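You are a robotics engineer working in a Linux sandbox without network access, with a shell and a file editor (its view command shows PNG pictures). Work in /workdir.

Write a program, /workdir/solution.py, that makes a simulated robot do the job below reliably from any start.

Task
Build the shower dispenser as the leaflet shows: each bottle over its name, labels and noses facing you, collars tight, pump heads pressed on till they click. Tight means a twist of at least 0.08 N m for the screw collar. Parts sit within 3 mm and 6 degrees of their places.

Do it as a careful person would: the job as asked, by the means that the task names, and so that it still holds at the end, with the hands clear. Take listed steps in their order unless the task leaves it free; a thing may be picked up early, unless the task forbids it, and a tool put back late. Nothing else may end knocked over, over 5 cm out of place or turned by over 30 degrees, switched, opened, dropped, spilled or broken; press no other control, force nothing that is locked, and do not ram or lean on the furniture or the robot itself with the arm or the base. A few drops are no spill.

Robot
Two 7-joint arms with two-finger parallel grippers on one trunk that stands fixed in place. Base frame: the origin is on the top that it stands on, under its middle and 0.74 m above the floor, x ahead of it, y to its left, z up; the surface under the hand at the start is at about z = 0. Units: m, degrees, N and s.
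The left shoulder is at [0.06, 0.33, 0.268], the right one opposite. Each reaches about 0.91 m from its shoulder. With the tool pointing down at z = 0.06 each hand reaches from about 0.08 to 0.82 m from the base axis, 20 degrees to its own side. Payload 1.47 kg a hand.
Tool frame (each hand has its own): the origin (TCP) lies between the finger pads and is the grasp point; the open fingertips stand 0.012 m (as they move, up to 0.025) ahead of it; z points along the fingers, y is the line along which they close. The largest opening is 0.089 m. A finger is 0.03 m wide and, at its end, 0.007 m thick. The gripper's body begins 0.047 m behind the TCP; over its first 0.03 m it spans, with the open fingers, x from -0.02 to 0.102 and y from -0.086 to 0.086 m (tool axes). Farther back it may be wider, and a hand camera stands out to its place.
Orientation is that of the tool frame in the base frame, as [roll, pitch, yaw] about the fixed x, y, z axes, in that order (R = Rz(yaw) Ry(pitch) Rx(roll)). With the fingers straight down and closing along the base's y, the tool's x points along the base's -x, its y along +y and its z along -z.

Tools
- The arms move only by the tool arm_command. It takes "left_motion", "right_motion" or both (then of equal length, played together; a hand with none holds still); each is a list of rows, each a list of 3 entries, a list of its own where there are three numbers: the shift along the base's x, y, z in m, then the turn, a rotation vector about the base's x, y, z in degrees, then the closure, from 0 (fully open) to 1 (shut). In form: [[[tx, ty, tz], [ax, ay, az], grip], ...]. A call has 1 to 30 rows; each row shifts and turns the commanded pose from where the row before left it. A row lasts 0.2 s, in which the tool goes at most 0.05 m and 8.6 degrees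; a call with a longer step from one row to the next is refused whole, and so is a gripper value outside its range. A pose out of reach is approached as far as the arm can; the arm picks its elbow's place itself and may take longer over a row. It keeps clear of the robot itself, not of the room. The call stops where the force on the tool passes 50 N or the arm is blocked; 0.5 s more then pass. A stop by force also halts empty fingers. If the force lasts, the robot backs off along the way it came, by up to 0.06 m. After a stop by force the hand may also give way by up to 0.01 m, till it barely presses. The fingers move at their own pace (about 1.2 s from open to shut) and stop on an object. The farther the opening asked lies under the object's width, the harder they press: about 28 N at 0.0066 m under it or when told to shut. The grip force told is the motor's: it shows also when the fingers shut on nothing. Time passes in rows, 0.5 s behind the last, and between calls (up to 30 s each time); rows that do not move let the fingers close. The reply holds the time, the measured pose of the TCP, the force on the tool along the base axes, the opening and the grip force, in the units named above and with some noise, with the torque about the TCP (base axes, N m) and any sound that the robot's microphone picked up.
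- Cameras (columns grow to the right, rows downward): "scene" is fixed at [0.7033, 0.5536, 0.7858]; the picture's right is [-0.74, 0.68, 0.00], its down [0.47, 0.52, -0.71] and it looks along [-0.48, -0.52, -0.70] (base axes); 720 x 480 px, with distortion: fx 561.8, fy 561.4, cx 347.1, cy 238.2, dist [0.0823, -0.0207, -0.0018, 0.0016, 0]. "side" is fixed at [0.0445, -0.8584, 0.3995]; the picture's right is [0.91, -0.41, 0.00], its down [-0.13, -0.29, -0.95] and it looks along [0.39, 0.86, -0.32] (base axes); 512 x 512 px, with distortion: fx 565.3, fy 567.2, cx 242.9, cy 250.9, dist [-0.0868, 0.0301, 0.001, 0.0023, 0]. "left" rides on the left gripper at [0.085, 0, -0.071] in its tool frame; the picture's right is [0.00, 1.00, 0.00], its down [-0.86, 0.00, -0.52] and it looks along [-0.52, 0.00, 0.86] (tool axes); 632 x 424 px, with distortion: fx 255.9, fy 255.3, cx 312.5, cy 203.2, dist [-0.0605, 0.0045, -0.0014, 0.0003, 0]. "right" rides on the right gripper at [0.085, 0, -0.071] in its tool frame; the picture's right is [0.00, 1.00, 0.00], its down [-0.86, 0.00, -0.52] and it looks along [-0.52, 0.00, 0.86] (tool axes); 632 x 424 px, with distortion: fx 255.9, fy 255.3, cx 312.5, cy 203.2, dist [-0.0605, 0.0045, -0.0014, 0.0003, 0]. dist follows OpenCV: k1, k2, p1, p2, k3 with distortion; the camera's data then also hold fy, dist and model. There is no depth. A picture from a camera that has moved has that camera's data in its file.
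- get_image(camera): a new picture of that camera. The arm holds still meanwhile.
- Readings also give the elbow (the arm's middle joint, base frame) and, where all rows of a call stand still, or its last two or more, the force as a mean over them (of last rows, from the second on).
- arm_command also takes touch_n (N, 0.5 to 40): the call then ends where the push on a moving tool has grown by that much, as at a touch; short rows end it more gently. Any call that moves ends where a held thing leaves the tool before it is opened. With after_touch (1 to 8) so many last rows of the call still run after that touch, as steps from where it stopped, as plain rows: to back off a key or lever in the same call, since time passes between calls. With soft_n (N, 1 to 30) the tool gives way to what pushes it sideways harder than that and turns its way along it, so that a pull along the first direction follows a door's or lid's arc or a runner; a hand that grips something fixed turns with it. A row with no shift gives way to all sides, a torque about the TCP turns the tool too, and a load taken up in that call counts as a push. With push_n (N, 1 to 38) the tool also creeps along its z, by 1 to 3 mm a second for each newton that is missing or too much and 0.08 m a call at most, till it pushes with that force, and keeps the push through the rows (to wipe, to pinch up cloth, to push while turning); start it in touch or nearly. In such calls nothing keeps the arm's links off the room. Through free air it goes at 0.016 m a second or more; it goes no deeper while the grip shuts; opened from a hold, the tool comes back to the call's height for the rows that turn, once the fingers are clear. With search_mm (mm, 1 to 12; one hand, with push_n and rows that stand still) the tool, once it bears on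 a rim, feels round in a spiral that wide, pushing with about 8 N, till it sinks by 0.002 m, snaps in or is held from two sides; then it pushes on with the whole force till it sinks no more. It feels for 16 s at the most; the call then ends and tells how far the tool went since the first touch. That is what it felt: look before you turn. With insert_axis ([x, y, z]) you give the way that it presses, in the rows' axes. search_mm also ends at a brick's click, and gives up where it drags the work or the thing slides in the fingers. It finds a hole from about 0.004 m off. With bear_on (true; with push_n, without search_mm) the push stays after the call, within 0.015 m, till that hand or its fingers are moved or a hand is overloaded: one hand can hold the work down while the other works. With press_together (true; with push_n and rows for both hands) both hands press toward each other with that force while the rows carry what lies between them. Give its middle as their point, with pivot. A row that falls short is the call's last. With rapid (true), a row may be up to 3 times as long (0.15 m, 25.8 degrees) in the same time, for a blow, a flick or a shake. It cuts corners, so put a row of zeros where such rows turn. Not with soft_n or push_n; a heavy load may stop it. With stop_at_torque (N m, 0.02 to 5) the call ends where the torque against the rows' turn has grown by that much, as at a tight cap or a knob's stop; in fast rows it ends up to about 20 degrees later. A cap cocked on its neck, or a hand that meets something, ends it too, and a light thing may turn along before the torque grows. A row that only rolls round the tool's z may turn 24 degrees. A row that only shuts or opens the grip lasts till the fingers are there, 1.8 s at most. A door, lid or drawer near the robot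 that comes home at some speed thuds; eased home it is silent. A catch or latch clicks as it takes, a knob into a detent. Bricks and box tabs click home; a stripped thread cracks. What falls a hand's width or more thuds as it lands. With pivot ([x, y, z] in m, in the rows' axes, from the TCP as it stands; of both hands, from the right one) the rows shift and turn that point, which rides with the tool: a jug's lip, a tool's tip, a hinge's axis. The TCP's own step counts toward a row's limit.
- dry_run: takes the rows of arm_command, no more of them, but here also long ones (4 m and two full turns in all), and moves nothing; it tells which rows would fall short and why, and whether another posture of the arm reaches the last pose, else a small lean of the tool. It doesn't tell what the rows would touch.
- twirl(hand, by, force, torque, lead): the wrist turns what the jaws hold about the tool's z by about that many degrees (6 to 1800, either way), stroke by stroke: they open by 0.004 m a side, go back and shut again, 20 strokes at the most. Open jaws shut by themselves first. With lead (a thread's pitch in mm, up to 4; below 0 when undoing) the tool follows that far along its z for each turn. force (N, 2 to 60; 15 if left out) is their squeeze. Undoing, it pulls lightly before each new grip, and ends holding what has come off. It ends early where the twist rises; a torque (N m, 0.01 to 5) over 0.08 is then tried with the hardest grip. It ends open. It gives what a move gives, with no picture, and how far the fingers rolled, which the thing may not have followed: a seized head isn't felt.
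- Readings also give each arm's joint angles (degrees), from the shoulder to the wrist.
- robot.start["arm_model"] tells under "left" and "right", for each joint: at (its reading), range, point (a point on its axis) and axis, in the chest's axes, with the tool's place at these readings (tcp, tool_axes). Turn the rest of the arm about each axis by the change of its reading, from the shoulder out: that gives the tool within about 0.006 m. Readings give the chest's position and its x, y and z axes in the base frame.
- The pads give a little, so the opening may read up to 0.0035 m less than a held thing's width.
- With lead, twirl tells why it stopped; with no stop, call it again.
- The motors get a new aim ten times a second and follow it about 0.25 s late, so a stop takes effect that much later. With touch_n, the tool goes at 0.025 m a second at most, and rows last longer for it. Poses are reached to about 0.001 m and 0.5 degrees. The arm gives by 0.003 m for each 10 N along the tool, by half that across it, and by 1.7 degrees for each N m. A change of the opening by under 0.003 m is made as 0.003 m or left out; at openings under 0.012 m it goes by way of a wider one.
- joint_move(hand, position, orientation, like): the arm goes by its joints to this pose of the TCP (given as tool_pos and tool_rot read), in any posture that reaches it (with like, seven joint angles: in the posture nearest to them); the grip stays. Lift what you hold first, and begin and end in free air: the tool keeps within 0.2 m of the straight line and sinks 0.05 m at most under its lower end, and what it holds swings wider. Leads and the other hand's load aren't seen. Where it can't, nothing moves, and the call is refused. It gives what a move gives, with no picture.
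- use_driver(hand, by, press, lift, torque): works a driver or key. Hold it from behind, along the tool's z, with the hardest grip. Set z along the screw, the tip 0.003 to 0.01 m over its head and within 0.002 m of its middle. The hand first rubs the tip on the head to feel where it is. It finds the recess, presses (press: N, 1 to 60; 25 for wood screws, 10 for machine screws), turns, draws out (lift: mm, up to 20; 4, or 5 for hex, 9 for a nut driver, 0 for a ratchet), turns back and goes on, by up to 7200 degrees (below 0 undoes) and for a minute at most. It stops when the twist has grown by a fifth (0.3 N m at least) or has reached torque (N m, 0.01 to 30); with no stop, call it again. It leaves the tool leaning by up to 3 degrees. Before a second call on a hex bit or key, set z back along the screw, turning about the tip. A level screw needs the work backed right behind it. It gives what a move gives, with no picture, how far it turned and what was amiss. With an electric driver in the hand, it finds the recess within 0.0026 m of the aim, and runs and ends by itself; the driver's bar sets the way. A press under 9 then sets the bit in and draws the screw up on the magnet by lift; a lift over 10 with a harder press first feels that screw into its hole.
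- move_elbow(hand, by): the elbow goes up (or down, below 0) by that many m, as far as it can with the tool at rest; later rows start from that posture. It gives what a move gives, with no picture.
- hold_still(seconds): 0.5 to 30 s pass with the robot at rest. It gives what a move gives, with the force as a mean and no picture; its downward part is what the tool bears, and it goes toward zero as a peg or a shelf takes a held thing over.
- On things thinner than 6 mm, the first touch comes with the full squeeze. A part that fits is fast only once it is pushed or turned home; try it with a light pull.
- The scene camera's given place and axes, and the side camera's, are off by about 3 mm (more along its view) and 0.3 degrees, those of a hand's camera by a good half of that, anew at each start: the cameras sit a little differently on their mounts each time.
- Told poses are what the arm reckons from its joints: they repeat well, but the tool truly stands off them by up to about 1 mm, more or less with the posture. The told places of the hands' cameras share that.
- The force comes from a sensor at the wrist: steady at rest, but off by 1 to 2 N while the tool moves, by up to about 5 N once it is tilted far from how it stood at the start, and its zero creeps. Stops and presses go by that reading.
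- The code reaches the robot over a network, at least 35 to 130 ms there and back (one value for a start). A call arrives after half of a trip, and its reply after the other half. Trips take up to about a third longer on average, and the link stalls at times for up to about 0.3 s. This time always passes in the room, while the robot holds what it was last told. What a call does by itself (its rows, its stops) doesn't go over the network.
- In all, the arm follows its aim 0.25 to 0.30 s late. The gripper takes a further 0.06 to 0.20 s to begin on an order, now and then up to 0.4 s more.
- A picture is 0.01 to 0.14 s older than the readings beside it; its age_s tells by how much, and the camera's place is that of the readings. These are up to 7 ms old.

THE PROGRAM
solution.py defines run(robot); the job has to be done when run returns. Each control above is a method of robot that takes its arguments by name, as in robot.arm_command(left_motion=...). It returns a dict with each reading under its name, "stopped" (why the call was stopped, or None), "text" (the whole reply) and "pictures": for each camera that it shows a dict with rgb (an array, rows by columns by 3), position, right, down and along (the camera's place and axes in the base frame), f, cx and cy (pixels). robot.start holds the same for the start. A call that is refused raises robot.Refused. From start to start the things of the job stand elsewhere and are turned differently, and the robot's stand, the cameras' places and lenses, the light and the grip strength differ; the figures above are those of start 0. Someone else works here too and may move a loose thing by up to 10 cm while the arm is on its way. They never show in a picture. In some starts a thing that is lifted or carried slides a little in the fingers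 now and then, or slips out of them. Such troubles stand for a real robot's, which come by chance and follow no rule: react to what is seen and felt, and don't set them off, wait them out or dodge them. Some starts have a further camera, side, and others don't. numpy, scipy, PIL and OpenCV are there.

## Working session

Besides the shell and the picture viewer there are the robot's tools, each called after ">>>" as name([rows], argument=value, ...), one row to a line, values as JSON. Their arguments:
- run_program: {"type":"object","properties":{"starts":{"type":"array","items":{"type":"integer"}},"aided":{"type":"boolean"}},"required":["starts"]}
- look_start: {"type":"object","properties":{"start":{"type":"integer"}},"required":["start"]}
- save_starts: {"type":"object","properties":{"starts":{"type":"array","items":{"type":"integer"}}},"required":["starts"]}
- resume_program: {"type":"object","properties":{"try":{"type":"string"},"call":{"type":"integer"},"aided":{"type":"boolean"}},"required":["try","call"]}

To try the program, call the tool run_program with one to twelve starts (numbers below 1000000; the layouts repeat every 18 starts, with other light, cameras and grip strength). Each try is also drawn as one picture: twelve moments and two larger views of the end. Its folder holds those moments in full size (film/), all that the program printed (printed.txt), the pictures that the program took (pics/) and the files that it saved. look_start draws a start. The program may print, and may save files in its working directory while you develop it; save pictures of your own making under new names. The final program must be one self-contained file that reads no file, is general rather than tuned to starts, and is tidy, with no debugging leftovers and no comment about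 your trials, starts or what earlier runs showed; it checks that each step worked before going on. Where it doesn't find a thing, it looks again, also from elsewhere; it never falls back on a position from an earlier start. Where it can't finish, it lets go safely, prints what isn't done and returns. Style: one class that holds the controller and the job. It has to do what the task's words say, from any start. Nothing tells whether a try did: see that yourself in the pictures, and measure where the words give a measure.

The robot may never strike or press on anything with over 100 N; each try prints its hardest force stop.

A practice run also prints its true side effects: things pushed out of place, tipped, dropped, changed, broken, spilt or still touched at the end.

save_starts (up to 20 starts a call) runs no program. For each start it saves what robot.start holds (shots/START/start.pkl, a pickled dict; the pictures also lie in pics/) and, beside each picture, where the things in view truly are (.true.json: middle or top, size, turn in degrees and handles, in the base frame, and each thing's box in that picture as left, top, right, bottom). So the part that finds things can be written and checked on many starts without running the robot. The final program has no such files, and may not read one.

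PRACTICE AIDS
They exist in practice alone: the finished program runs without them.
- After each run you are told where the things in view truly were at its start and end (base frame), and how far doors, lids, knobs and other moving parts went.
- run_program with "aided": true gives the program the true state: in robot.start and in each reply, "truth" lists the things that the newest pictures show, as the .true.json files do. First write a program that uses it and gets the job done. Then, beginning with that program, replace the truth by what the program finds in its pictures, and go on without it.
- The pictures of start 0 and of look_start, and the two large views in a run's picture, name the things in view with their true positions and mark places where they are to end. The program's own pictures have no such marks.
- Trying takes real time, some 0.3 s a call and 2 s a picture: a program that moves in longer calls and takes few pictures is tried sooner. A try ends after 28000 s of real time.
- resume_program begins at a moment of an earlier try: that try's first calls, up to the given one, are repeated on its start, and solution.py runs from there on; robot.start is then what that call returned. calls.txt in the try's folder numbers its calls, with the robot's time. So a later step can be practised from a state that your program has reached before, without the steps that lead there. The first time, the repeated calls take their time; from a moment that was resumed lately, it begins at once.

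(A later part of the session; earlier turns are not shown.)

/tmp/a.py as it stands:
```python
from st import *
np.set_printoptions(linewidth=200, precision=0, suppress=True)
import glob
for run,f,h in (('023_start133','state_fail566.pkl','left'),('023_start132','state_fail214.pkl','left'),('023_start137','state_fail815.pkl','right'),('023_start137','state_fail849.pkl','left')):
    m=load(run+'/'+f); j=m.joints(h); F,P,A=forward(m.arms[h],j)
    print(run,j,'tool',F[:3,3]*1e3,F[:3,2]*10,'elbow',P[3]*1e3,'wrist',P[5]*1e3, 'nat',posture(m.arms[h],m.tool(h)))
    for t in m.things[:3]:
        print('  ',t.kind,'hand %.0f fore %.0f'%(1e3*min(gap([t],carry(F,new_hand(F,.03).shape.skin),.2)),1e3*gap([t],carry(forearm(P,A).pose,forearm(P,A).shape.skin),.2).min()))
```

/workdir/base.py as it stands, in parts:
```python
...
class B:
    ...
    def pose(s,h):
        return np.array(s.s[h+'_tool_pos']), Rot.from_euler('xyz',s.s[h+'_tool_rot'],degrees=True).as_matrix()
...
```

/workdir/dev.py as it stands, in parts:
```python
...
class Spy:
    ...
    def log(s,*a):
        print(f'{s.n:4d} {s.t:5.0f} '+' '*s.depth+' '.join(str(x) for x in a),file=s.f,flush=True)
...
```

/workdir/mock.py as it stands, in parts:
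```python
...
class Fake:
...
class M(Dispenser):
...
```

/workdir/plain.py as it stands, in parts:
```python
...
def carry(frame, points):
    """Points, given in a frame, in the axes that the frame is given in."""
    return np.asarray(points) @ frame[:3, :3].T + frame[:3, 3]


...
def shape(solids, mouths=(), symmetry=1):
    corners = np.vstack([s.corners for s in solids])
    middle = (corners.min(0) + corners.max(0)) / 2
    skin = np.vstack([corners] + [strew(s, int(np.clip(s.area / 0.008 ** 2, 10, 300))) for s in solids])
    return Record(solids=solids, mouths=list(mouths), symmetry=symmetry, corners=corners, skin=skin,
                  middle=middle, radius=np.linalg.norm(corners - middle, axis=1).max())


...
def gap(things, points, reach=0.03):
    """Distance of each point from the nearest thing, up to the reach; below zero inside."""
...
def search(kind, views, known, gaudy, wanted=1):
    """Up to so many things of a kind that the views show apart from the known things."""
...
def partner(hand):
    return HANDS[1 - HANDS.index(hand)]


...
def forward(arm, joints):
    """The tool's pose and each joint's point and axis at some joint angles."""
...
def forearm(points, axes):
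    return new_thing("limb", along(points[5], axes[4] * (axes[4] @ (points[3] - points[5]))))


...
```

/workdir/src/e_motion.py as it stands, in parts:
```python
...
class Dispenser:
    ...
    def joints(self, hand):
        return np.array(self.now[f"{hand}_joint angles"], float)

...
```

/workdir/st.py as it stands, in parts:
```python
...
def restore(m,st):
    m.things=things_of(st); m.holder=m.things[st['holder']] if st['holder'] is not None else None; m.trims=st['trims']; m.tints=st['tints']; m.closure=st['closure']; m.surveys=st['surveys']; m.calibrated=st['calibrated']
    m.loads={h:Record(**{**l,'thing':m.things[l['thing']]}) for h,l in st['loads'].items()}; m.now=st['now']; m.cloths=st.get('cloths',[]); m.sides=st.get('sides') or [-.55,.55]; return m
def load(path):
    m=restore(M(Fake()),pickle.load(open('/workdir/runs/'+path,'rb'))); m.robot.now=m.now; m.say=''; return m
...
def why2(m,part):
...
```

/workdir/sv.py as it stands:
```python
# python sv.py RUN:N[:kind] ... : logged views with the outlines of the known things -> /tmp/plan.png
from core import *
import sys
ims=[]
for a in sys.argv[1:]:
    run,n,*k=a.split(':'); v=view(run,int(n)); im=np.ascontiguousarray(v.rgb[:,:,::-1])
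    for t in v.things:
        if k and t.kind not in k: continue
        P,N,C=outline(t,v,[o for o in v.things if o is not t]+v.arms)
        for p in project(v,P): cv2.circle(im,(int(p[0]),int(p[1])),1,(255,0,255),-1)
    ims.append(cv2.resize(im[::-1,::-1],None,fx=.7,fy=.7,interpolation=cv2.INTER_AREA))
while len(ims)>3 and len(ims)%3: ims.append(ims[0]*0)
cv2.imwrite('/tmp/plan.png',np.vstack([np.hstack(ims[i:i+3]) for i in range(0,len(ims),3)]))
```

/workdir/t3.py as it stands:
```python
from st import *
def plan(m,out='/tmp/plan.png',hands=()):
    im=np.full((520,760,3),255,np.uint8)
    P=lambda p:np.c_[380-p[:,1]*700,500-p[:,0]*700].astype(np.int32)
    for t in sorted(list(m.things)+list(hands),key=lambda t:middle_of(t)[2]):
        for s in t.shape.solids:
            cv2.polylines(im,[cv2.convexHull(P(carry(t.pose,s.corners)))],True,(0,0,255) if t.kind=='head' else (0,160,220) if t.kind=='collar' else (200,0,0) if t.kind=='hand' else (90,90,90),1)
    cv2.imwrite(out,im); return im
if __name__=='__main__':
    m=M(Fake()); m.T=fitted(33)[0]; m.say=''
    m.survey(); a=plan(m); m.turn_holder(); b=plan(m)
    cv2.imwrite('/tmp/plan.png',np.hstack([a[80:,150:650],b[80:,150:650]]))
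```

```bash
cd /workdir; cp /tmp/a.py ta.py; python ta.py; awk '($1>=606 && $1<=615)||($1>=826 && $1<=860)' runs/023_start129/log.txt | grep -v picture | sed 's/F \[[^]]*\]//; s/  */ /g; s/it found no way there; nothing moved/noway/' | cut -c1-150
```

```text
023_start133 [  86.   -7.   -7.  111.  149.  -26. -144.] tool [ 245. -160.  369.] [ 4. -7. -6.] elbow [ 67. 316. 565.] wrist [133. -29. 562.] nat [ 66. -21.   1. 141. -23.   5.  24.]
   column hand 200 fore 200
   column hand 142 fore 200
   mast hand 42 fore -2
023_start132 [-29. -36. 110. 124. -63.  70. 131.] tool [309. -96. 281.] [10.  2.  0.] elbow [-78. 198. 496.] wrist [ 56. -82. 331.] nat [ 88.  16.   3. 122. -83.  98. 138.]
   column hand 200 fore 153
   column hand 75 fore 98
   mast hand 69 fore -19
023_start137 [-58. -41.  -1. 130.  -1.  91.   1.] tool [ 189. -560.  360.] [ -0.   0. -10.] elbow [ -21. -201.  524.] wrist [ 151. -495.  606.] nat [-61. -41.  -0. 130.   0.  91.  -1.]
   column hand 200 fore 200
   column hand 136 fore 192
   mast hand 200 fore 144
023_start137 [-58. -41.  -1. 130.  -1.  91.   1.] tool [190. 560. 360.] [  0.  -0. -10.] elbow [-21. 200. 523.] wrist [151. 495. 607.] nat [-61. -41.  -0. 130.   0.  91.  -0.]
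   column hand 136 fore 192
   column hand 200 fore 200
   mast hand 200 fore 143
 606 1418 . arm_c r p [ 307.1 -482.1 96.4] o 48.4 
 607 1420 . joint r p [ 321.3 -482.6 98.3] o 48.4 
 608 1420 < measure d [-0.4 -0.3 -0. ] [-0. -0. 0.1] q0.71 head [ 320.7 -498.1 10.4] y0.0 t0.0 q0.75 ERR [-0.3 -0.1 -0.6] dy0.0 truetilt 0
 609 1422 . arm_c r p [ 319.4 -482.2 88.2] o 48.4 
 610 1428 . arm_c r {'touch_n': 5} p [ 320.4 -482.6 28.4] o 48.4 
 611 1430 . arm_c r p [ 320.3 -482.6 28.4] o 23.5 
 612 1431 . arm_c r p [ 320.5 -482.8 40. ] o 23.5 
 612 1431 > insert right
 613 1433 . arm_c r p [ 320.1 -482.7 200.5] o 20.7 heard: thud
 614 1434 . arm_c r p [ 321.5 -480.1 200.7] o 0.0 stopped in row 1 (right hand): the held thing left the tool; the commanded pose is now the 
 614 1434 !! insert the head slipped out of the right hand
 614 1434 > survey
 615 1436 . arm_c r p [ 321. -480.2 330.1] o 0.0 
 826 1861 . joint r p [ 398.3 -354.8 347.6] o 25.5 
 827 1863 . joint r p [ 189.8 -560. 360. ] o 25.5 
 827 1863 !! do_step no hand gets a good grip on a head
 827 1863 > survey
 828 1864 . arm_c l p [310. 25.4 329.7] o 23.5 
 829 1867 . joint l p [299.8 20. 460.2] o 23.5 
 831 1870 . arm_c l p [480.3 100.4 460.2] o 23.5 
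 831 1870 SWEEP 9 [ 8.1 0.1 -9.2 -0. 1. -0. -0.5] off 1
 832 1871 . joint l p [479.8 100. 460.1] o 23.5 
 834 1874 . arm_c l p [299.7 120.5 459.2] o 23.5 
 834 1874 SWEEP 13 [-13.1 -0.5 8.6 0.2 3.8 0.1 -4.4] off 1
 835 1875 . joint l p [299.8 120.5 459.9] o 23.5 
 837 1878 . arm_c l p [499.5 380.5 460.6] o 23.5 
 837 1878 SWEEP 23 [ 23. -0.1 -22.5 -0.1 -0.4 -0.1 0.2] off 1
 838 1880 . joint l p [499.3 379.8 460.8] o 23.5 
 840 1883 . arm_c l p [279.8 419.8 458.7] o 23.5 
 840 1883 SWEEP 23 [ 22.5 -1.4 -11. 0.1 -7.5 0.8 12. ] off 1
 841 1884 . joint l p [280. 419.5 459.8] o 23.5 
 843 1886 . arm_c l p [190.2 560.7 359.7] o 23.5 
 843 1886 SWEEP 44 [ 44.3 -7. -25.7 -1.2 -18.9 5. 24.6] off 1
 844 1888 . joint l p [190.4 559.6 359.8] o 23.5 
 845 1890 . arm_c r p [ 190. -560. 360.2] o 88.8 
 846 1892 . joint r p [ 386.7 -353.2 366.7] o 88.8 
 847 1895 . joint r p [300.6 -20.9 359.9] o 88.8 
 849 1898 . joint r p [479.6 -99.8 360.4] o 88.8 
 851 1900 . joint r p [ 299.5 -119.6 360.1] o 88.8 
 853 1902 . joint r p [ 499.7 -381.3 360.2] o 88.8 
 855 1905 . joint r p [ 280.4 -420.8 360.2] o 88.8 
 857 1908 . joint r p [ 190.7 -560.5 360.5] o 88.8 
 857 1908 > find_things
 857 1908 < find_things cpu1 left [-0.2 0. 4.3] [1.1 0.7 0.6] right [-0.6 -0.6 0.6] [-0.5 -0.1 -0.5]
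 857 1908 > do_step
 857 1908 > insert left
 858 1911 . arm_c l p [313.4 503.6 345.4] o 0.0 stopped in row 8 (left hand): the held thing left the tool; the commanded pose is now the heard: thud,
 858 1911 !! insert the head slipped out of the left hand
 858 1911 > survey
 859 1913 . arm_c l p [313.6 503.8 345.2] o 88.8 heard: thud, thud, thud
 860 1915 . joint l p [450.1 270.2 368.2] o 88.8 
```

```bash
cd /workdir; cat > ta.py <<'E'
import glob,re
for f in sorted(glob.glob('runs/0[12]*/log.txt')):
    L=[l for l in open(f).read().split('\n') if 'SWEEP' not in l and 'picture' not in l]
    for i,l in enumerate(L):
        if 'slipped out' in l:
            out=[]
            for k in L[max(i-7,0):i]:
                m=re.search(r'\. (arm_c|joint) (\w).*p \[([^\]]*)\].* o ([\d.]+)(.*)',k)
                if m: out.append(m[1][0]+'('+','.join(str(round(float(x)/10)) for x in m[3].split())+')'+('' if float(m[4])>2 else '0')+('T' if 'thud' in m[5] else ''))
            print(f.split('/')[1].replace('start',''),l.split()[5],' '.join(out[-4:]))
E
python ta.py
```

```text
010_2 cream a(28,20,11) a(28,20,11) a(28,20,13) a(28,20,14)
011_14 bar j(28,-42,36) j(24,-50,38) j(34,42,34)0T
011_4 bar a(26,24,4) a(27,24,6) a(27,24,10) j(34,13,19)
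011_5 bar a(27,33,4) a(27,33,4) a(27,33,6) a(27,33,14)
011_5 head j(36,-45,46) j(24,-50,38) j(30,-47,37)0T
012_17 bar a(31,29,10) a(32,29,4) a(32,29,4) a(31,29,6)
013_7 green a(33,23,11) a(33,23,13) a(33,23,21) j(36,19,26)T
013_7 bar a(22,35,4) a(22,35,4) a(21,35,7) j(35,24,18)T
016_47 head a(16,-14,4) a(16,-14,5) a(16,-14,13) j(20,-7,21)0T
017_45 bar a(31,24,4) a(32,24,5) a(31,24,9) j(33,23,10)0
017_55 cream a(30,48,11) a(30,48,12) a(30,48,16) j(36,40,20)
017_55 bar a(22,46,4) a(22,46,4) a(22,46,5) a(22,46,6)0
018_86 bar a(31,33,4) a(31,33,4) a(31,33,5) a(31,33,14)0
019_56 green a(39,26,10) a(39,26,11) a(39,26,15) j(39,18,22)
019_76 cream a(47,28,3) a(47,28,5) a(46,28,9) j(41,13,18)T
019_86 brown a(22,8,10) a(22,8,11) a(22,8,15) j(31,1,28)
019_92 cream a(31,1,33) j(31,1,40)T
020_104 green a(51,25,9) a(50,25,13) j(23,52,24)T a(23,52,24)
020_104 brown a(51,36,3) a(51,36,5) a(51,36,9) j(29,52,20)T
020_105 pump a(34,-17,33) j(29,-8,33) a(29,-8,33)T a(29,-8,33)0
020_106 pump a(34,-13,34) j(29,-1,33) a(29,-1,33)T a(29,-1,33)0
020_107 collar a(37,-22,17) j(32,-12,20) a(32,-12,20)T a(32,-12,20)0
020_108 collar j(30,-10,24) a(30,-10,20) a(30,-10,20) a(30,-10,20)0
020_109 pump a(34,-12,33) j(30,-2,33) a(30,-2,33)T a(30,-2,33)0
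020_51 brown a(33,22,10) a(33,22,11) a(33,22,12) a(33,22,25)
020_86 brown a(51,36,5) a(51,36,17) j(22,7,36) a(22,7,12)
022_105 pump a(34,-18,33) j(26,-8,33) a(26,-8,33)T a(26,-8,33)0
022_106 pump a(34,-12,33) j(30,-1,33) a(29,-1,33)T a(29,-1,33)0
022_106 collar a(22,-13,9) j(23,-1,20) a(23,-1,20)T a(23,-1,20)0
022_106 head a(22,-18,4) a(22,-18,5) a(22,-18,9) j(30,0,25)0T
022_106 head a(44,34,9) a(44,35,3) a(44,35,3) a(44,35,5)0
022_107 collar a(37,-22,17) j(31,-12,20) a(31,-12,20)T a(31,-12,20)0
022_130 cream a(49,32,4) a(49,32,5) a(49,32,13) j(41,17,18)T
022_130 head a(17,-23,4) a(17,-23,4) a(17,-23,5) a(17,-23,29)0T
023_128 bar a(21,29,4) a(21,29,4) a(21,29,5) a(21,29,13)T
023_129 head a(32,-48,3) a(32,-48,4) a(32,-48,20)T a(32,-48,20)0
023_129 head j(28,-42,36) j(19,-56,36) a(31,50,35)0T
023_140 bar a(31,33,4) a(31,33,4) a(31,33,5) a(31,33,5)0
```

```bash
cd /workdir; cat > ta.py <<'E'
from st import *
np.set_printoptions(linewidth=200, precision=0, suppress=True)
import glob
m=M(Fake()); mast=m.things[2]; R=[]
for f in sorted(glob.glob('runs/02[0-3]*/views/*.pkl')):
    d=pickle.load(open(f,'rb')); h=d['hand']; j=np.array(d['state']['now'][h+'_joint angles'])
    F,P,A=forward(m.arms[h],j); fa=forearm(P,A); sk=carry(fa.pose,fa.shape.skin)
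    R.append((round(1e3*gap([mast],sk,.2).min()),round(1e3*gap(m.parked[partner(h)],sk,.2).min()),f[5:].replace('views/',''),h[0]))
R.sort(); print(len(R),R[:14]); print(sorted(R,key=lambda r:r[1])[:8])
E
python ta.py; awk '($1>=640 && $1<=827)' runs/023_start129/log.txt | grep "[<>!] \(way\|take\|set_d\|hand_o\|study\|rake\)" | grep -v "> study\|way_to" | sed 's/  */ /g' | cut -c1-170
```

```text
5782 [(-18, 138, '023_start133/553.pkl', 'l'), (6, 84, '020_start106/32.pkl', 'r'), (6, 85, '022_start124/38.pkl', 'r'), (7, 84, '022_start106/37.pkl', 'r'), (8, 68, '022_start137/471.pkl', 'r'), (9, 70, '022_start137/474.pkl', 'r'), (13, 113, '022_start137/40.pkl', 'r'), (13, 113, '023_start137/40.pkl', 'r'), (14, 84, '023_start137/448.pkl', 'r'), (14, 115, '022_start106/337.pkl', 'r'), (16, 83, '023_start137/711.pkl', 'r'), (16, 86, '023_start137/436.pkl', 'r'), (17, 121, '023_start137/611.pkl', 'r'), (18, 87, '023_start137/443.pkl', 'r')]
[(32, 22, '022_start120/450.pkl', 'l'), (41, 35, '023_start136/216.pkl', 'l'), (30, 37, '023_start133/451.pkl', 'l'), (37, 38, '020_start118/371.pkl', 'l'), (48, 49, '023_start138/458.pkl', 'l'), (35, 57, '022_start130/467.pkl', 'l'), (8, 68, '022_start137/471.pkl', 'r'), (9, 70, '022_start137/474.pkl', 'r')]
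 649 1501 < study cpu2 head [ 284.3 -292.5 15.3] y139.3 t75.0 q0.47 ERR [ 0.3 -0.5 -0.7] dy1.3 truetilt 76 
 649 1501 > take head [ 284.3 -292.5 15.3] y139.3 t75.0 q0.47 way(left fin=False open=0.054 cost=24.1 dir=[-9.3 3.1 2. ])
 666 1540 !! take the left arm finds no free way
 697 1589 < study cpu2 head [ 284.6 -292.7 15.1] y137.1 t76.0 q0.48 ERR [ 0.6 -0.7 -0.9] dy-0.9 truetilt 76 
 697 1589 > take head [ 284.6 -292.7 15.1] y137.1 t76.0 q0.48 way(right fin=False open=0.053 cost=22.2 dir=[-8.5 4.9 2. ])
 707 1616 > set_down right
 729 1659 < study cpu2 head [ 319.5 -457. 7.7] y-125.9 t78.2 q0.58 ERR [ 0.5 -1. -0.3] dy-3.9 truetilt 76 
 729 1659 > take head [ 319.5 -457. 7.7] y-125.9 t78.2 q0.58 way(right fin=False open=0.050 cost=17.9 dir=[-9.6 -2. -1.9])
 739 1681 > set_down right
 764 1734 < study cpu3 head [178.3 -58.4 8. ] y-166.8 t92.5 q0.66 ERR [ 0.3 -0.4 -1. ] dy-11.8 truetilt 90 
 764 1734 > take head [178.3 -58.4 8. ] y-166.8 t92.5 q0.66 way(right fin=False open=0.040 cost=7.2 dir=[-9.6 -2.6 -0.9])
 773 1758 > set_down right
 798 1806 < study cpu3 head [178.4 -58. 8.4] y-153.0 t89.8 q0.67 ERR [ 0.4 0. -0.6] dy2.0 truetilt 90 
 798 1806 > take head [178.4 -58. 8.4] y-153.0 t89.8 q0.67 way(right fin=False open=0.040 cost=9.6 dir=[-9.6 -2.6 -0.9])
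 808 1831 > hand_over right
```

```bash
cd /workdir; cat > ta.py <<'E'
from st import *
np.set_printoptions(linewidth=200, precision=1, suppress=True)
import glob
for n in (649,729,764):
    f=[int(x.split('/')[-1][:-4]) for x in glob.glob('runs/023_start129/views/*.pkl')]; k=min(x for x in f if x>n+1)
    d=pickle.load(open(f'runs/023_start129/views/{k}.pkl','rb')); m=restore(M(Fake()),d['state']); m.robot.now=m.now
    for p in m.things:
        if p.kind=='head' and p.slot is None and p.pose[2,2]<.9: why2(m,p); print(p.failures)
E
python ta.py; grep -n -A6 '"head":' src/b_shapes.py | head -20; cat mc2.py
```

```text
part head [ 284.3 -292.5   15.3] z [ 9.7 -0.4  2.6] x [-2.4  2.1  9.5]
  left {'Ftable': 4, 'Nclosed': 18, 'Nforearm': 6, 'Nik': 29, 'Nself': 311, 'Ntable': 464, 'Pabove': 2, 'Pback': 2, 'Pclosed': 418, 'Pforearm': 94, 'Pik': 283, 'Popen': 1, 'Pself': 135, 'Ptable': 143}
  right {'Ftable': 4, 'Nclosed': 37, 'Nik': 16, 'Nself': 311, 'Ntable': 464, 'POK': 3, 'Pback': 1, 'Pclosed': 429, 'Pik': 359, 'Popen': 4, 'Pself': 135, 'Ptable': 134}
1
part head [ 319.5 -457.     7.7] z [-1.1  9.7  2. ] x [-1.6 -2.2  9.6]
  left {'Nik': 8, 'Nself': 43, 'Ntable': 753, 'Pclosed': 3, 'Pforearm': 14, 'Pik': 280, 'Pself': 45, 'Ptable': 722}
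  right {'Nclosed': 4, 'Nnodetour': 4, 'Nself': 43, 'Ntable': 753, 'POK': 203, 'Pback': 24, 'Pclosed': 23, 'Pik': 62, 'Pself': 50, 'Ptable': 727}
2
part head [178.3 -58.4   8. ] z [-4.1  9.1 -0.4] x [-2.1 -0.5  9.8]
  left {'NOK': 4, 'Nabove': 4, 'Nclosed': 8, 'Nik': 6, 'Nnodetour': 4, 'Nself': 104, 'Ntable': 674, 'POK': 68, 'Pabove': 14, 'Pback': 25, 'Pclosed': 243, 'Pforearm': 33, 'Pik': 6, 'Popen': 1, 'Pself': 43, 'Ptable': 641}
  right {'NOK': 4, 'Nabove': 2, 'Nback': 2, 'Nclosed': 6, 'Nik': 4, 'Nnodetour': 8, 'Nself': 104, 'Ntable': 674, 'POK': 56, 'Pabove': 7, 'Pback': 38, 'Pclosed': 286, 'Pforearm': 6, 'Pik': 42, 'Popen': 2, 'Pself': 46, 'Ptable': 601}
2
43:    "head": shape([solid("black", ring(13.4, 12), ring(20.8, 12), ring(22, 10.8)), prism("black", 0, 13.4, 8.3),
44-                   solid("black", hoop(-10, 17.1, 3.4, 90), hoop(-35.4, 16.3, 3.6, 115)),
45-                   solid("black", hoop(-35.4, 16.3, 3.6, 115), hoop(-40, 10.6, 3.4, 141))], [mouth(ring(0, 4.2), -Z)]),
46-    "bottle board": shape([prism("board", 0, 8, 135, 80)]
47-                          + [prism("wood", 8, 16, 3, 26, x=x, y=-45) for x in (-33, 33)]),
48-    "pump board": shape([prism("board", 0, 8, 95, 100), prism("wood", 120, 130, 90, 20, y=70)]
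49-                        + [prism("wood", 8, 120, 5, 20, x=x, y=70) for x in (-85, 85)]
--
69:    "collar": [("gold", 0.032, ANY, 7), ("dark", 0.02, (0.02, 0.032), 4)], "head": [("black", 0.024, ANY, 7)],
70-}
71-TABLE = ((0.06, 0.76), (-0.62, 0.62))
72-
73-
74-def project(view, points):
75-    """Pixel places of points in a view."""
# python mc2.py kind n seed RUN..: can a dropped part be fetched at its stage of the job?
from t3 import *
import core,glob,copy,io,contextlib; core.in_sight=lambda *a:1
kind,n,seed=sys.argv[1],int(sys.argv[2]),int(sys.argv[3]); R=np.random.default_rng(seed)
RESTS={'head':[turn(Y,90)@turn(Z,-12),turn(Y,-90)@turn(Z,12),turn(X,180),turn(X,21),turn(Y,75)@turn(Z,-12)],'collar':[np.eye(4),turn(X,90),turn(X,90),turn(X,180)],
 'brown':[turn(X,90),turn(Y,90)],'bar':[np.eye(4)],'pump':[turn(X,86)]}[kind]
ORDER=['green','cream','brown','bar','pump','collar','head']; nbad=0; N=0
for run in sys.argv[4:]:
  first=load(f'{run}/state_make_room.pkl')
  C=cloths([view(run,k) for k in sorted(int(f.split('/')[-1][:-4]) for f in glob.glob(f'/workdir/runs/{run}/views/*.pkl'))[:10]])
  k=0
  while k<n:
    m=load(f'{run}/state_make_room.pkl'); m.cloths=C
    for h in HANDS: m.robot.put(h,PARKED[h],posture(m.arms[h],PARKED[h]))
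    m.now=m.robot.now
    for kk in ORDER[:ORDER.index(kind)]:
        for t in [t for t in m.things if t.kind==kk]:
            s=m.slot_for(kk); t.pose=m.seat(kk,s); t.slot=s; t.done=True
    same=[t for t in m.things if t.kind==kind]; p=same[0]
    for t in same[1:]: s=m.slot_for(kind); t.pose=m.seat(kind,s); t.slot=s; t.done=True
    base=m.without(p); a=R.uniform(0,1.3); c=middle_of(p)*(1-a)+middle_of(m.holder)*a+R.normal(size=3)*.07
    P=turn(Z,R.uniform(0,360))@RESTS[R.integers(len(RESTS))]; P=moved(P,c-carry(P,p.shape.middle))
    fl=ground(c*(1,1,0)+.05*Z,base); P=moved(P,(fl-carry(P,p.shape.corners)[:,2].min())*Z); p.pose=P
    if gap(base+C,carry(P,p.shape.skin)).min()<-.0005 or c[0]<.1: continue
    k+=1; N+=1; t0=time.time(); errs=[]
    for i in range(4):
        try: m.fetch((kind,)); break
        except RuntimeError as e: errs.append(str(e)[:28])
    else:
        nbad+=1; near=min((gap([t],carry(P,p.shape.skin),.2).min(),t.kind) for t in base if t.kind!='bottle board' or fl<.004)
        print('FAIL',run[-8:],k,carry(P,p.shape.middle)*1e3,'z',P[:3,2]*10,'%.0f %s'%(near[0]*1e3,near[1]),m.say[:70],set(errs),flush=True)
        p.pose=P; pickle.dump((m.things,C,m.sides),open(f'/tmp/bad_{kind}_{run[-8:]}_{k}.pkl','wb')); plan(m,f'/tmp/bad_{kind}_{run[-8:]}_{k}.png'); continue
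    if errs or m.say.count(' ')>3: print('  ok',run[-8:],k,m.say,errs,flush=True)
print(kind,'bad',nbad,'of',N)
```

```bash
cd /workdir; awk '($1>=795)' runs/023_start137/log.txt | grep -v "picture\|SWEEP" | sed 's/F \[[^]]*\]//; s/  */ /g; s/it found no way there; nothing moved/noway/' | awk '/> survey/{s=1} /> do_step/{s=0} !s' | cut -c1-175 | head -90
```

```text
 795 1864 . arm_c r p [186. 17.7 213.7] o 23.7 
 796 1865 . arm_c r p [185.9 17.5 213.8] o 23.7 
 796 1865 < bear_down cpu0 False
 797 1867 . arm_c r p [185.8 17.6 213.7] o 23.7 
 798 1868 . arm_c r p [186.1 18. 213.9] o 23.7 
 799 1869 . arm_c r p [186.3 17.7 211.4] o 23.7 
 800 1870 . arm_c r p [186.1 17.8 211.2] o 23.7 
 801 1871 . arm_c r p [186.3 17.9 210.2] o 23.7 
 802 1872 . arm_c r p [186.5 17.7 209.9] o 23.7 
 803 1874 . arm_c r p [186.4 17.8 209.3] o 23.7 
 804 1875 . arm_c r p [185.9 17.2 205.5] o 23.7 heard: snap
 805 1876 . arm_c r p [185.7 17.2 205.7] o 23.7 
 805 1876 < bear_down cpu0 True
 806 1876 < check_load q0.64 d [0.1 0.1 0.1] [-0. -0. 0.2] head [163.9 15.5 183.1] y-91.2 t0.3 q0.63 ERR [-0.1 0.5 -0.9] dy-0.2 truetilt 0
 807 1878 . arm_c r p [185.7 17.1 205.6] o 34.4 
 808 1880 . arm_c r p [200. 22.1 247.9] o 34.4 
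 808 1880 > press head [164.1 15.5 183.2] y-91.2 t0.0 q0.63
 808 1880 > aim_nose head [164.1 15.5 183.2] y-91.2 t0.0 q0.63
 809 1883 . joint r p [ 349.9 -150. 400. ] o 34.4 
 810 1885 . joint r p [ 352.3 -405.2 382.6] o 34.4 
 811 1887 . joint r p [ 189.4 -560. 359.9] o 34.4 
 812 1889 . joint r p [ 351.9 -404.2 382.6] o 34.4 
 813 1890 . joint r p [ 350.1 -149.6 400. ] o 34.4 
 814 1892 . joint r p [ 352.2 -404.6 382.3] o 34.4 
 815 1894 . joint r p [ 189.7 -560.2 359.3] o 34.4 
 815 1894 !! aim_nose the right arm finds no free way
 841 1934 > do_step
 841 1934 > press head [164.1 15.5 183.2] y-91.2 t0.0 q0.63
 841 1934 > aim_nose head [164.1 15.5 183.2] y-91.2 t0.0 q0.63
 842 1937 . joint l p [352.5 404.5 382.4] o 88.4 
 843 1939 . joint l p [350. 149.7 399.8] o 88.4 
 844 1941 . joint l p [351.9 405.2 382.2] o 88.4 
 845 1943 . joint l p [189.6 559.8 360. ] o 88.4 
 846 1945 . joint l p [352.1 403.7 383.1] o 88.4 
 847 1947 . joint l p [349.9 150.9 400. ] o 88.4 
 848 1950 . joint l p [352. 404.4 382.6] o 88.4 
 849 1952 . joint l p [189.9 559.7 360.2] o 88.4 
 849 1952 !! aim_nose the left arm finds no free way
 873 1988 > do_step
 873 1988 > press head [164.1 15.5 183.2] y-91.2 t0.0 q0.63
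 873 1988 > aim_nose head [164.1 15.5 183.2] y-91.2 t0.0 q0.63
 874 1992 . joint l p [365.8 306.3 305.9] o 88.4 
 875 1995 . joint l p [179.2 15.5 247.5] o 88.4 
 876 1996 . arm_c l p [179.3 16. 247.3] o 40.3 
 877 1996 < measure d [ 0.4 -0.4 -0.1] [ 0. 0. 58.2] q0.38 head [171.5 2. 183.1] y-33.0 t0.0 q0.63 ERR [ 7.5 -13. -0.9] dy58.0 truetilt 0
 878 2000 . arm_c l p [180.7 14.6 242.8] o 40.3 
 879 2004 . arm_c l {'touch_n': 5} p [180.6 14.3 210.6] o 40.3 stopped in row 18 (left hand): the force on the tool changed by as much as was asked; the 
 880 2006 . arm_c l p [180.4 14.2 210.5] o 40.3 
 881 2008 . arm_c l p [180.3 14.3 254.7] o 40.3 
 882 2008 < measure d [-0.6 0.2 -0.6] [ -0. -0.1 -61.8] q0.64 head [164. 16.4 182.4] y-94.8 t0.1 q0.63 ERR [-0. 0.4 0.4] dy-4.8 truetilt 8
 883 2012 . arm_c l p [179.1 15.4 241.9] o 40.3 
 884 2016 . arm_c l {'touch_n': 5} p [179.1 15.2 206. ] o 40.3 
 885 2017 . arm_c l p [179.3 15.4 205.8] o 23.7 
 886 2018 . arm_c l p [179.3 15.4 205.8] o 23.7 
 887 2019 . arm_c l p [179.3 15.4 205.8] o 39.6 
 888 2021 . arm_c l p [179.8 15.3 250.7] o 39.6 
 889 2021 < measure d [-0.1 0.3 0.4] [ -0. -0. -11.2] q0.41 head [164.2 18.7 182.8] y-102.4 t0.1 q0.63 ERR [0.2 3.7 0.8] dy-15.4 truetilt 7
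 890 2023 . arm_c l p [178.7 15.3 241. ] o 39.6 
 891 2027 . arm_c l {'touch_n': 5} p [178.8 15. 207.2] o 39.6 
 892 2029 . arm_c l p [178.7 14.9 207.2] o 23.7 
 893 2030 . arm_c l p [178.8 15. 207.2] o 23.7 
 894 2031 . arm_c l p [178.8 15. 207.2] o 40.0 
 895 2033 . arm_c l p [178.6 15.4 252.2] o 40.0 
 895 2033 !! aim_nose a nose doesn't face the robot
 920 2070 > do_step
 920 2070 > press head [163.8 15.7 182.8] y-91.2 t0.1 q0.63
 920 2070 > aim_nose head [163.8 15.7 182.8] y-91.2 t0.1 q0.63
 921 2074 . joint l p [365.6 306.3 305.9] o 88.8 
 922 2076 . joint l p [178.7 15.9 247. ] o 88.8 
 923 2078 . arm_c l p [178.5 15.8 246.7] o 40.0 
 924 2078 < measure d [ 0.1 -0.2 -0.2] [ 0. 0. 11.2] q0.37 head [164.1 12.5 182.6] y-80.0 t0.1 q0.63 ERR [-0.9 0.5 0.6] dy-4.0 truetilt 7
 925 2079 . arm_c l p [179.5 15.4 241.8] o 40.0 
 926 2084 . arm_c l {'touch_n': 5} p [179.5 15.3 206.1] o 40.0 
 927 2085 . arm_c l p [179.4 15.4 205.9] o 23.7 
 928 2086 . arm_c l p [179.3 15.4 205.9] o 23.7 
 929 2087 . arm_c l p [179.3 15.4 205.8] o 39.6 
 930 2089 . arm_c l p [179.8 15. 250.9] o 39.6 
 931 2089 < measure d [-0.1 0.2 -0.1] [-0.1 0.1 48.9] q0.42 head [168.8 4. 182.5] y-42.3 t0.1 q0.63 ERR [ 4.8 -11. 0.5] dy44.7 truetilt 7
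 932 2093 . arm_c l p [178.9 15.5 241.9] o 39.6 
 933 2097 . arm_c l {'touch_n': 5} p [178.8 15.3 205.9] o 39.6 
 934 2098 . arm_c l p [178.6 15.3 205.7] o 24.1 
 935 2101 . arm_c l p [178.8 15.4 205.8] o 24.1 
 936 2102 . arm_c l p [178.8 15.5 205.7] o 39.6 
 937 2104 . arm_c l p [178.8 15.4 250.8] o 39.6 
 938 2104 < measure d [-0.2 0.1 0.7] [ -0. -0.1 -11.9] q0.40 head [163.9 18.9 183.2] y-103.1 t0.2 q0.63 ERR [-1.1 -4.1 1.2] dy16.9 truetilt 6
 939 2106 . arm_c l p [178.6 15.4 242. ] o 39.6 
 940 2110 . arm_c l {'touch_n': 5} p [178.9 15.7 207.9] o 39.6 
 941 2112 . arm_c l p [178.8 15.7 207.9] o 24.1 
 942 2113 . arm_c l p [179.1 15.9 207.9] o 24.1 
 943 2114 . arm_c l p [178.4 15.2 207.9] o 39.6 
```

```bash
cd /workdir; python sv.py 023_start137:877:head 023_start137:882:head; grep -n "holder_grip\|adopt.*holder" runs/023_start137/log.txt | cut -c1-150; tail -32 runs/023_start137/log.txt | grep "measure" | cut -c1-170; cat src/c_fit.py
```

```text
30:  26    39   < adopt cpu0 holder [239.2 105.2  67.5] y-100.4 t0.0 q0.27 ERR [ 4.2  1.2 -0.5] dy-0.4 truetilt 0 
141: 108   233   < adopt cpu0 holder [235.3 104.3  67.5] y-100.3 t0.0 q0.54 ERR [ 0.3  0.3 -0.5] dy-0.3 truetilt 0 
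180: 134   337  < holder_grip cpu0 left 2 of 2 end [235.3 104.3]
288: 216   509   < adopt cpu0 holder [181.   81.4  67.5] y-91.1 t0.0 q0.54 ERR [ 0.   0.4 -0.5] dy-0.1 truetilt 0 
 973  2160    < measure d [-0.1 -0.5 -0.1] [ -0.   -0.  -13.7] q0.35 head [164.   18.9 183.1] y-104.9 t0.2 q0.63 ERR [-0.  -1.1  1.1] dy3.1 truetilt 6
 980  2172    < measure d [ 0.1  0.4 -0.2] [-0.   0.   1.4] q0.42 head [163.5  15.3 182.8] y-89.8 t0.2 q0.63 ERR [-0.5 -1.7  0.8] dy4.2 truetilt 5
def find_edges(view, points, normals, colours, reach):
    """How many pixels outward the picture's edge lies from each outline point, and how sure that is."""
    steps = np.arange(-reach - 2, reach + 2.1, 0.5)
    line = project(view, points)[:, None] + steps[:, None] * normals[:, None]
    profile = sample(view.image, line)
    slope = np.linalg.norm(profile[:, 2:] - profile[:, :-2], axis=2)[:, 2:-2]
    own = np.ones(line.shape[:2])
    for colour in set(colours) & set(view.maps):
        own[colours == colour] = sample(view.maps[colour], line[colours == colour]) / 255
    inside, outside = own[:, :-8], own[:, 8:]
    known = np.isin(colours, list(view.maps))[:, None]
    match = np.where(known, 0.12 + inside * (1 - 0.8 * outside), 0.6)
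    before, here, after = slope[:, :-2], slope[:, 1:-1], slope[:, 2:]
    merit = np.tanh(here / 2.5 / np.sqrt(profile.mean(2)[:, 4:-4] + 20)) * match * (here >= before) * (here >= after)
    best = np.argmax(merit * np.exp(-0.5 * (steps[4:-4] / reach) ** 2), axis=1)
    before, here, after, merit = (a[np.arange(len(best)), best] for a in (before, here, after, merit))
    peak = 0.25 * (after - before) / np.maximum(2 * here - before - after, 1e-6)
    return steps[4:-4][best] + np.clip(peak, -0.25, 0.25), merit


def leverage(view, points, normals, frame):
    """Pixels that outline points move outward for each shift along and turn about a frame's axes."""
    local = carry(view.inward, points)
    pull = normals * view.focal / local[:, 2:]
    pull = np.c_[pull, -(pull * local[:, :2]).sum(1) / local[:, 2]] @ view.inward[:3, :3]
    return np.c_[pull @ frame[:3, :3], np.cross(points - frame[:3, 3], pull) @ frame[:3, :3]]


def twist(values):
    return shift(values[:3]) @ turn(np.degrees(values[3:]))


def spread(*values):
    """Prior deviations of a pose from three millimetres and three degrees."""
    return np.r_[np.array(values[:3]) * MM, np.radians(values[3:])]


FREE = spread(15, 15, 15, 20, 20, 20)
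LEVEL = spread(30, 30, 0.05, 0.02, 0.02, 20)
MOUNT = spread(2, 2, 2, 0.25, 0.25, 0.25)


def fit(things, views, others, priors, reaches=(6, 4, 3, 2, 2), axes=None, trims=None):
    """Moves things till their outlines lie on the pictures' edges; with trims, the cameras too.

    A prior holds along the given axes, else along the base axes through the thing's middle. Each thing's
    edges may all lie a little farther out or in than its outline, which says nothing about its distance.
    """
    frames = [shift(middle_of(t)) if axes is None else axes for t in things]
    origins = [t.pose for t in things]
    weights = np.concatenate(list(priors) + [MOUNT] * 2) ** -2.0
    state = np.zeros(len(weights))
    mounts = dict(trims or {})
    for reach in reaches:
        rows, misses, merits, owners = [], [], [], []
        for (index, thing), view in itertools.product(enumerate(things), views):
            points, normals, colours = outline(thing, view, [o for o in others + view.arms if o is not thing])
            if len(points) < 5:
                continue
            miss, merit = find_edges(view, points, normals, colours, reach)
            row = np.zeros((len(points), len(state)))
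            row[:, 6 * index:6 * index + 6] = leverage(view, points, normals, frames[index])
            if trims:
                column = 6 * (len(things) + HANDS.index(view.hand))
                row[:, column:column + 6] = -leverage(view, points, normals, view.camera)
            rows.append(row), misses.append(miss), merits.append(merit), owners.append(np.full(len(miss), index))
        if not rows:
            return [0.0] * len(things)
        rows, misses, merits, owners = (np.concatenate(a) for a in (rows, misses, merits, owners))
        rows = np.c_[rows, owners[:, None] == np.arange(len(things))]
        step, stiffness = np.zeros(rows.shape[1]), np.diag(np.r_[weights, np.full(len(things), 2.0)])
        for scale in reach * np.array([0.8, 0.5, 0.3, 0.3]):
            trust = merits / (1 + ((misses - rows @ step) / scale) ** 2) ** 2
            step = np.linalg.solve(rows.T * trust @ rows + stiffness,
                                   rows.T @ (trust * misses) - stiffness[:, :len(state)] @ state)
        state += step[:len(state)]
        for index, thing in enumerate(things):
            thing.pose = frames[index] @ twist(state[6 * index:6 * index + 6]) @ inverse(frames[index]) @ origins[index]
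        if trims:
            for hand, values in zip(HANDS, state[-12:].reshape(2, 6)):
                trims[hand] = mounts[hand] @ twist(values)
            for view in views:
                view.camera = view.told @ trims[view.hand]
                view.inward = inverse(view.camera)
    agreement = merits * np.exp(-0.5 * ((misses - rows @ step) / (0.4 * reaches[-1])) ** 2)
    return [agreement[owners == index].sum() / ((owners == index).sum() + 10) for index in range(len(things))]
```

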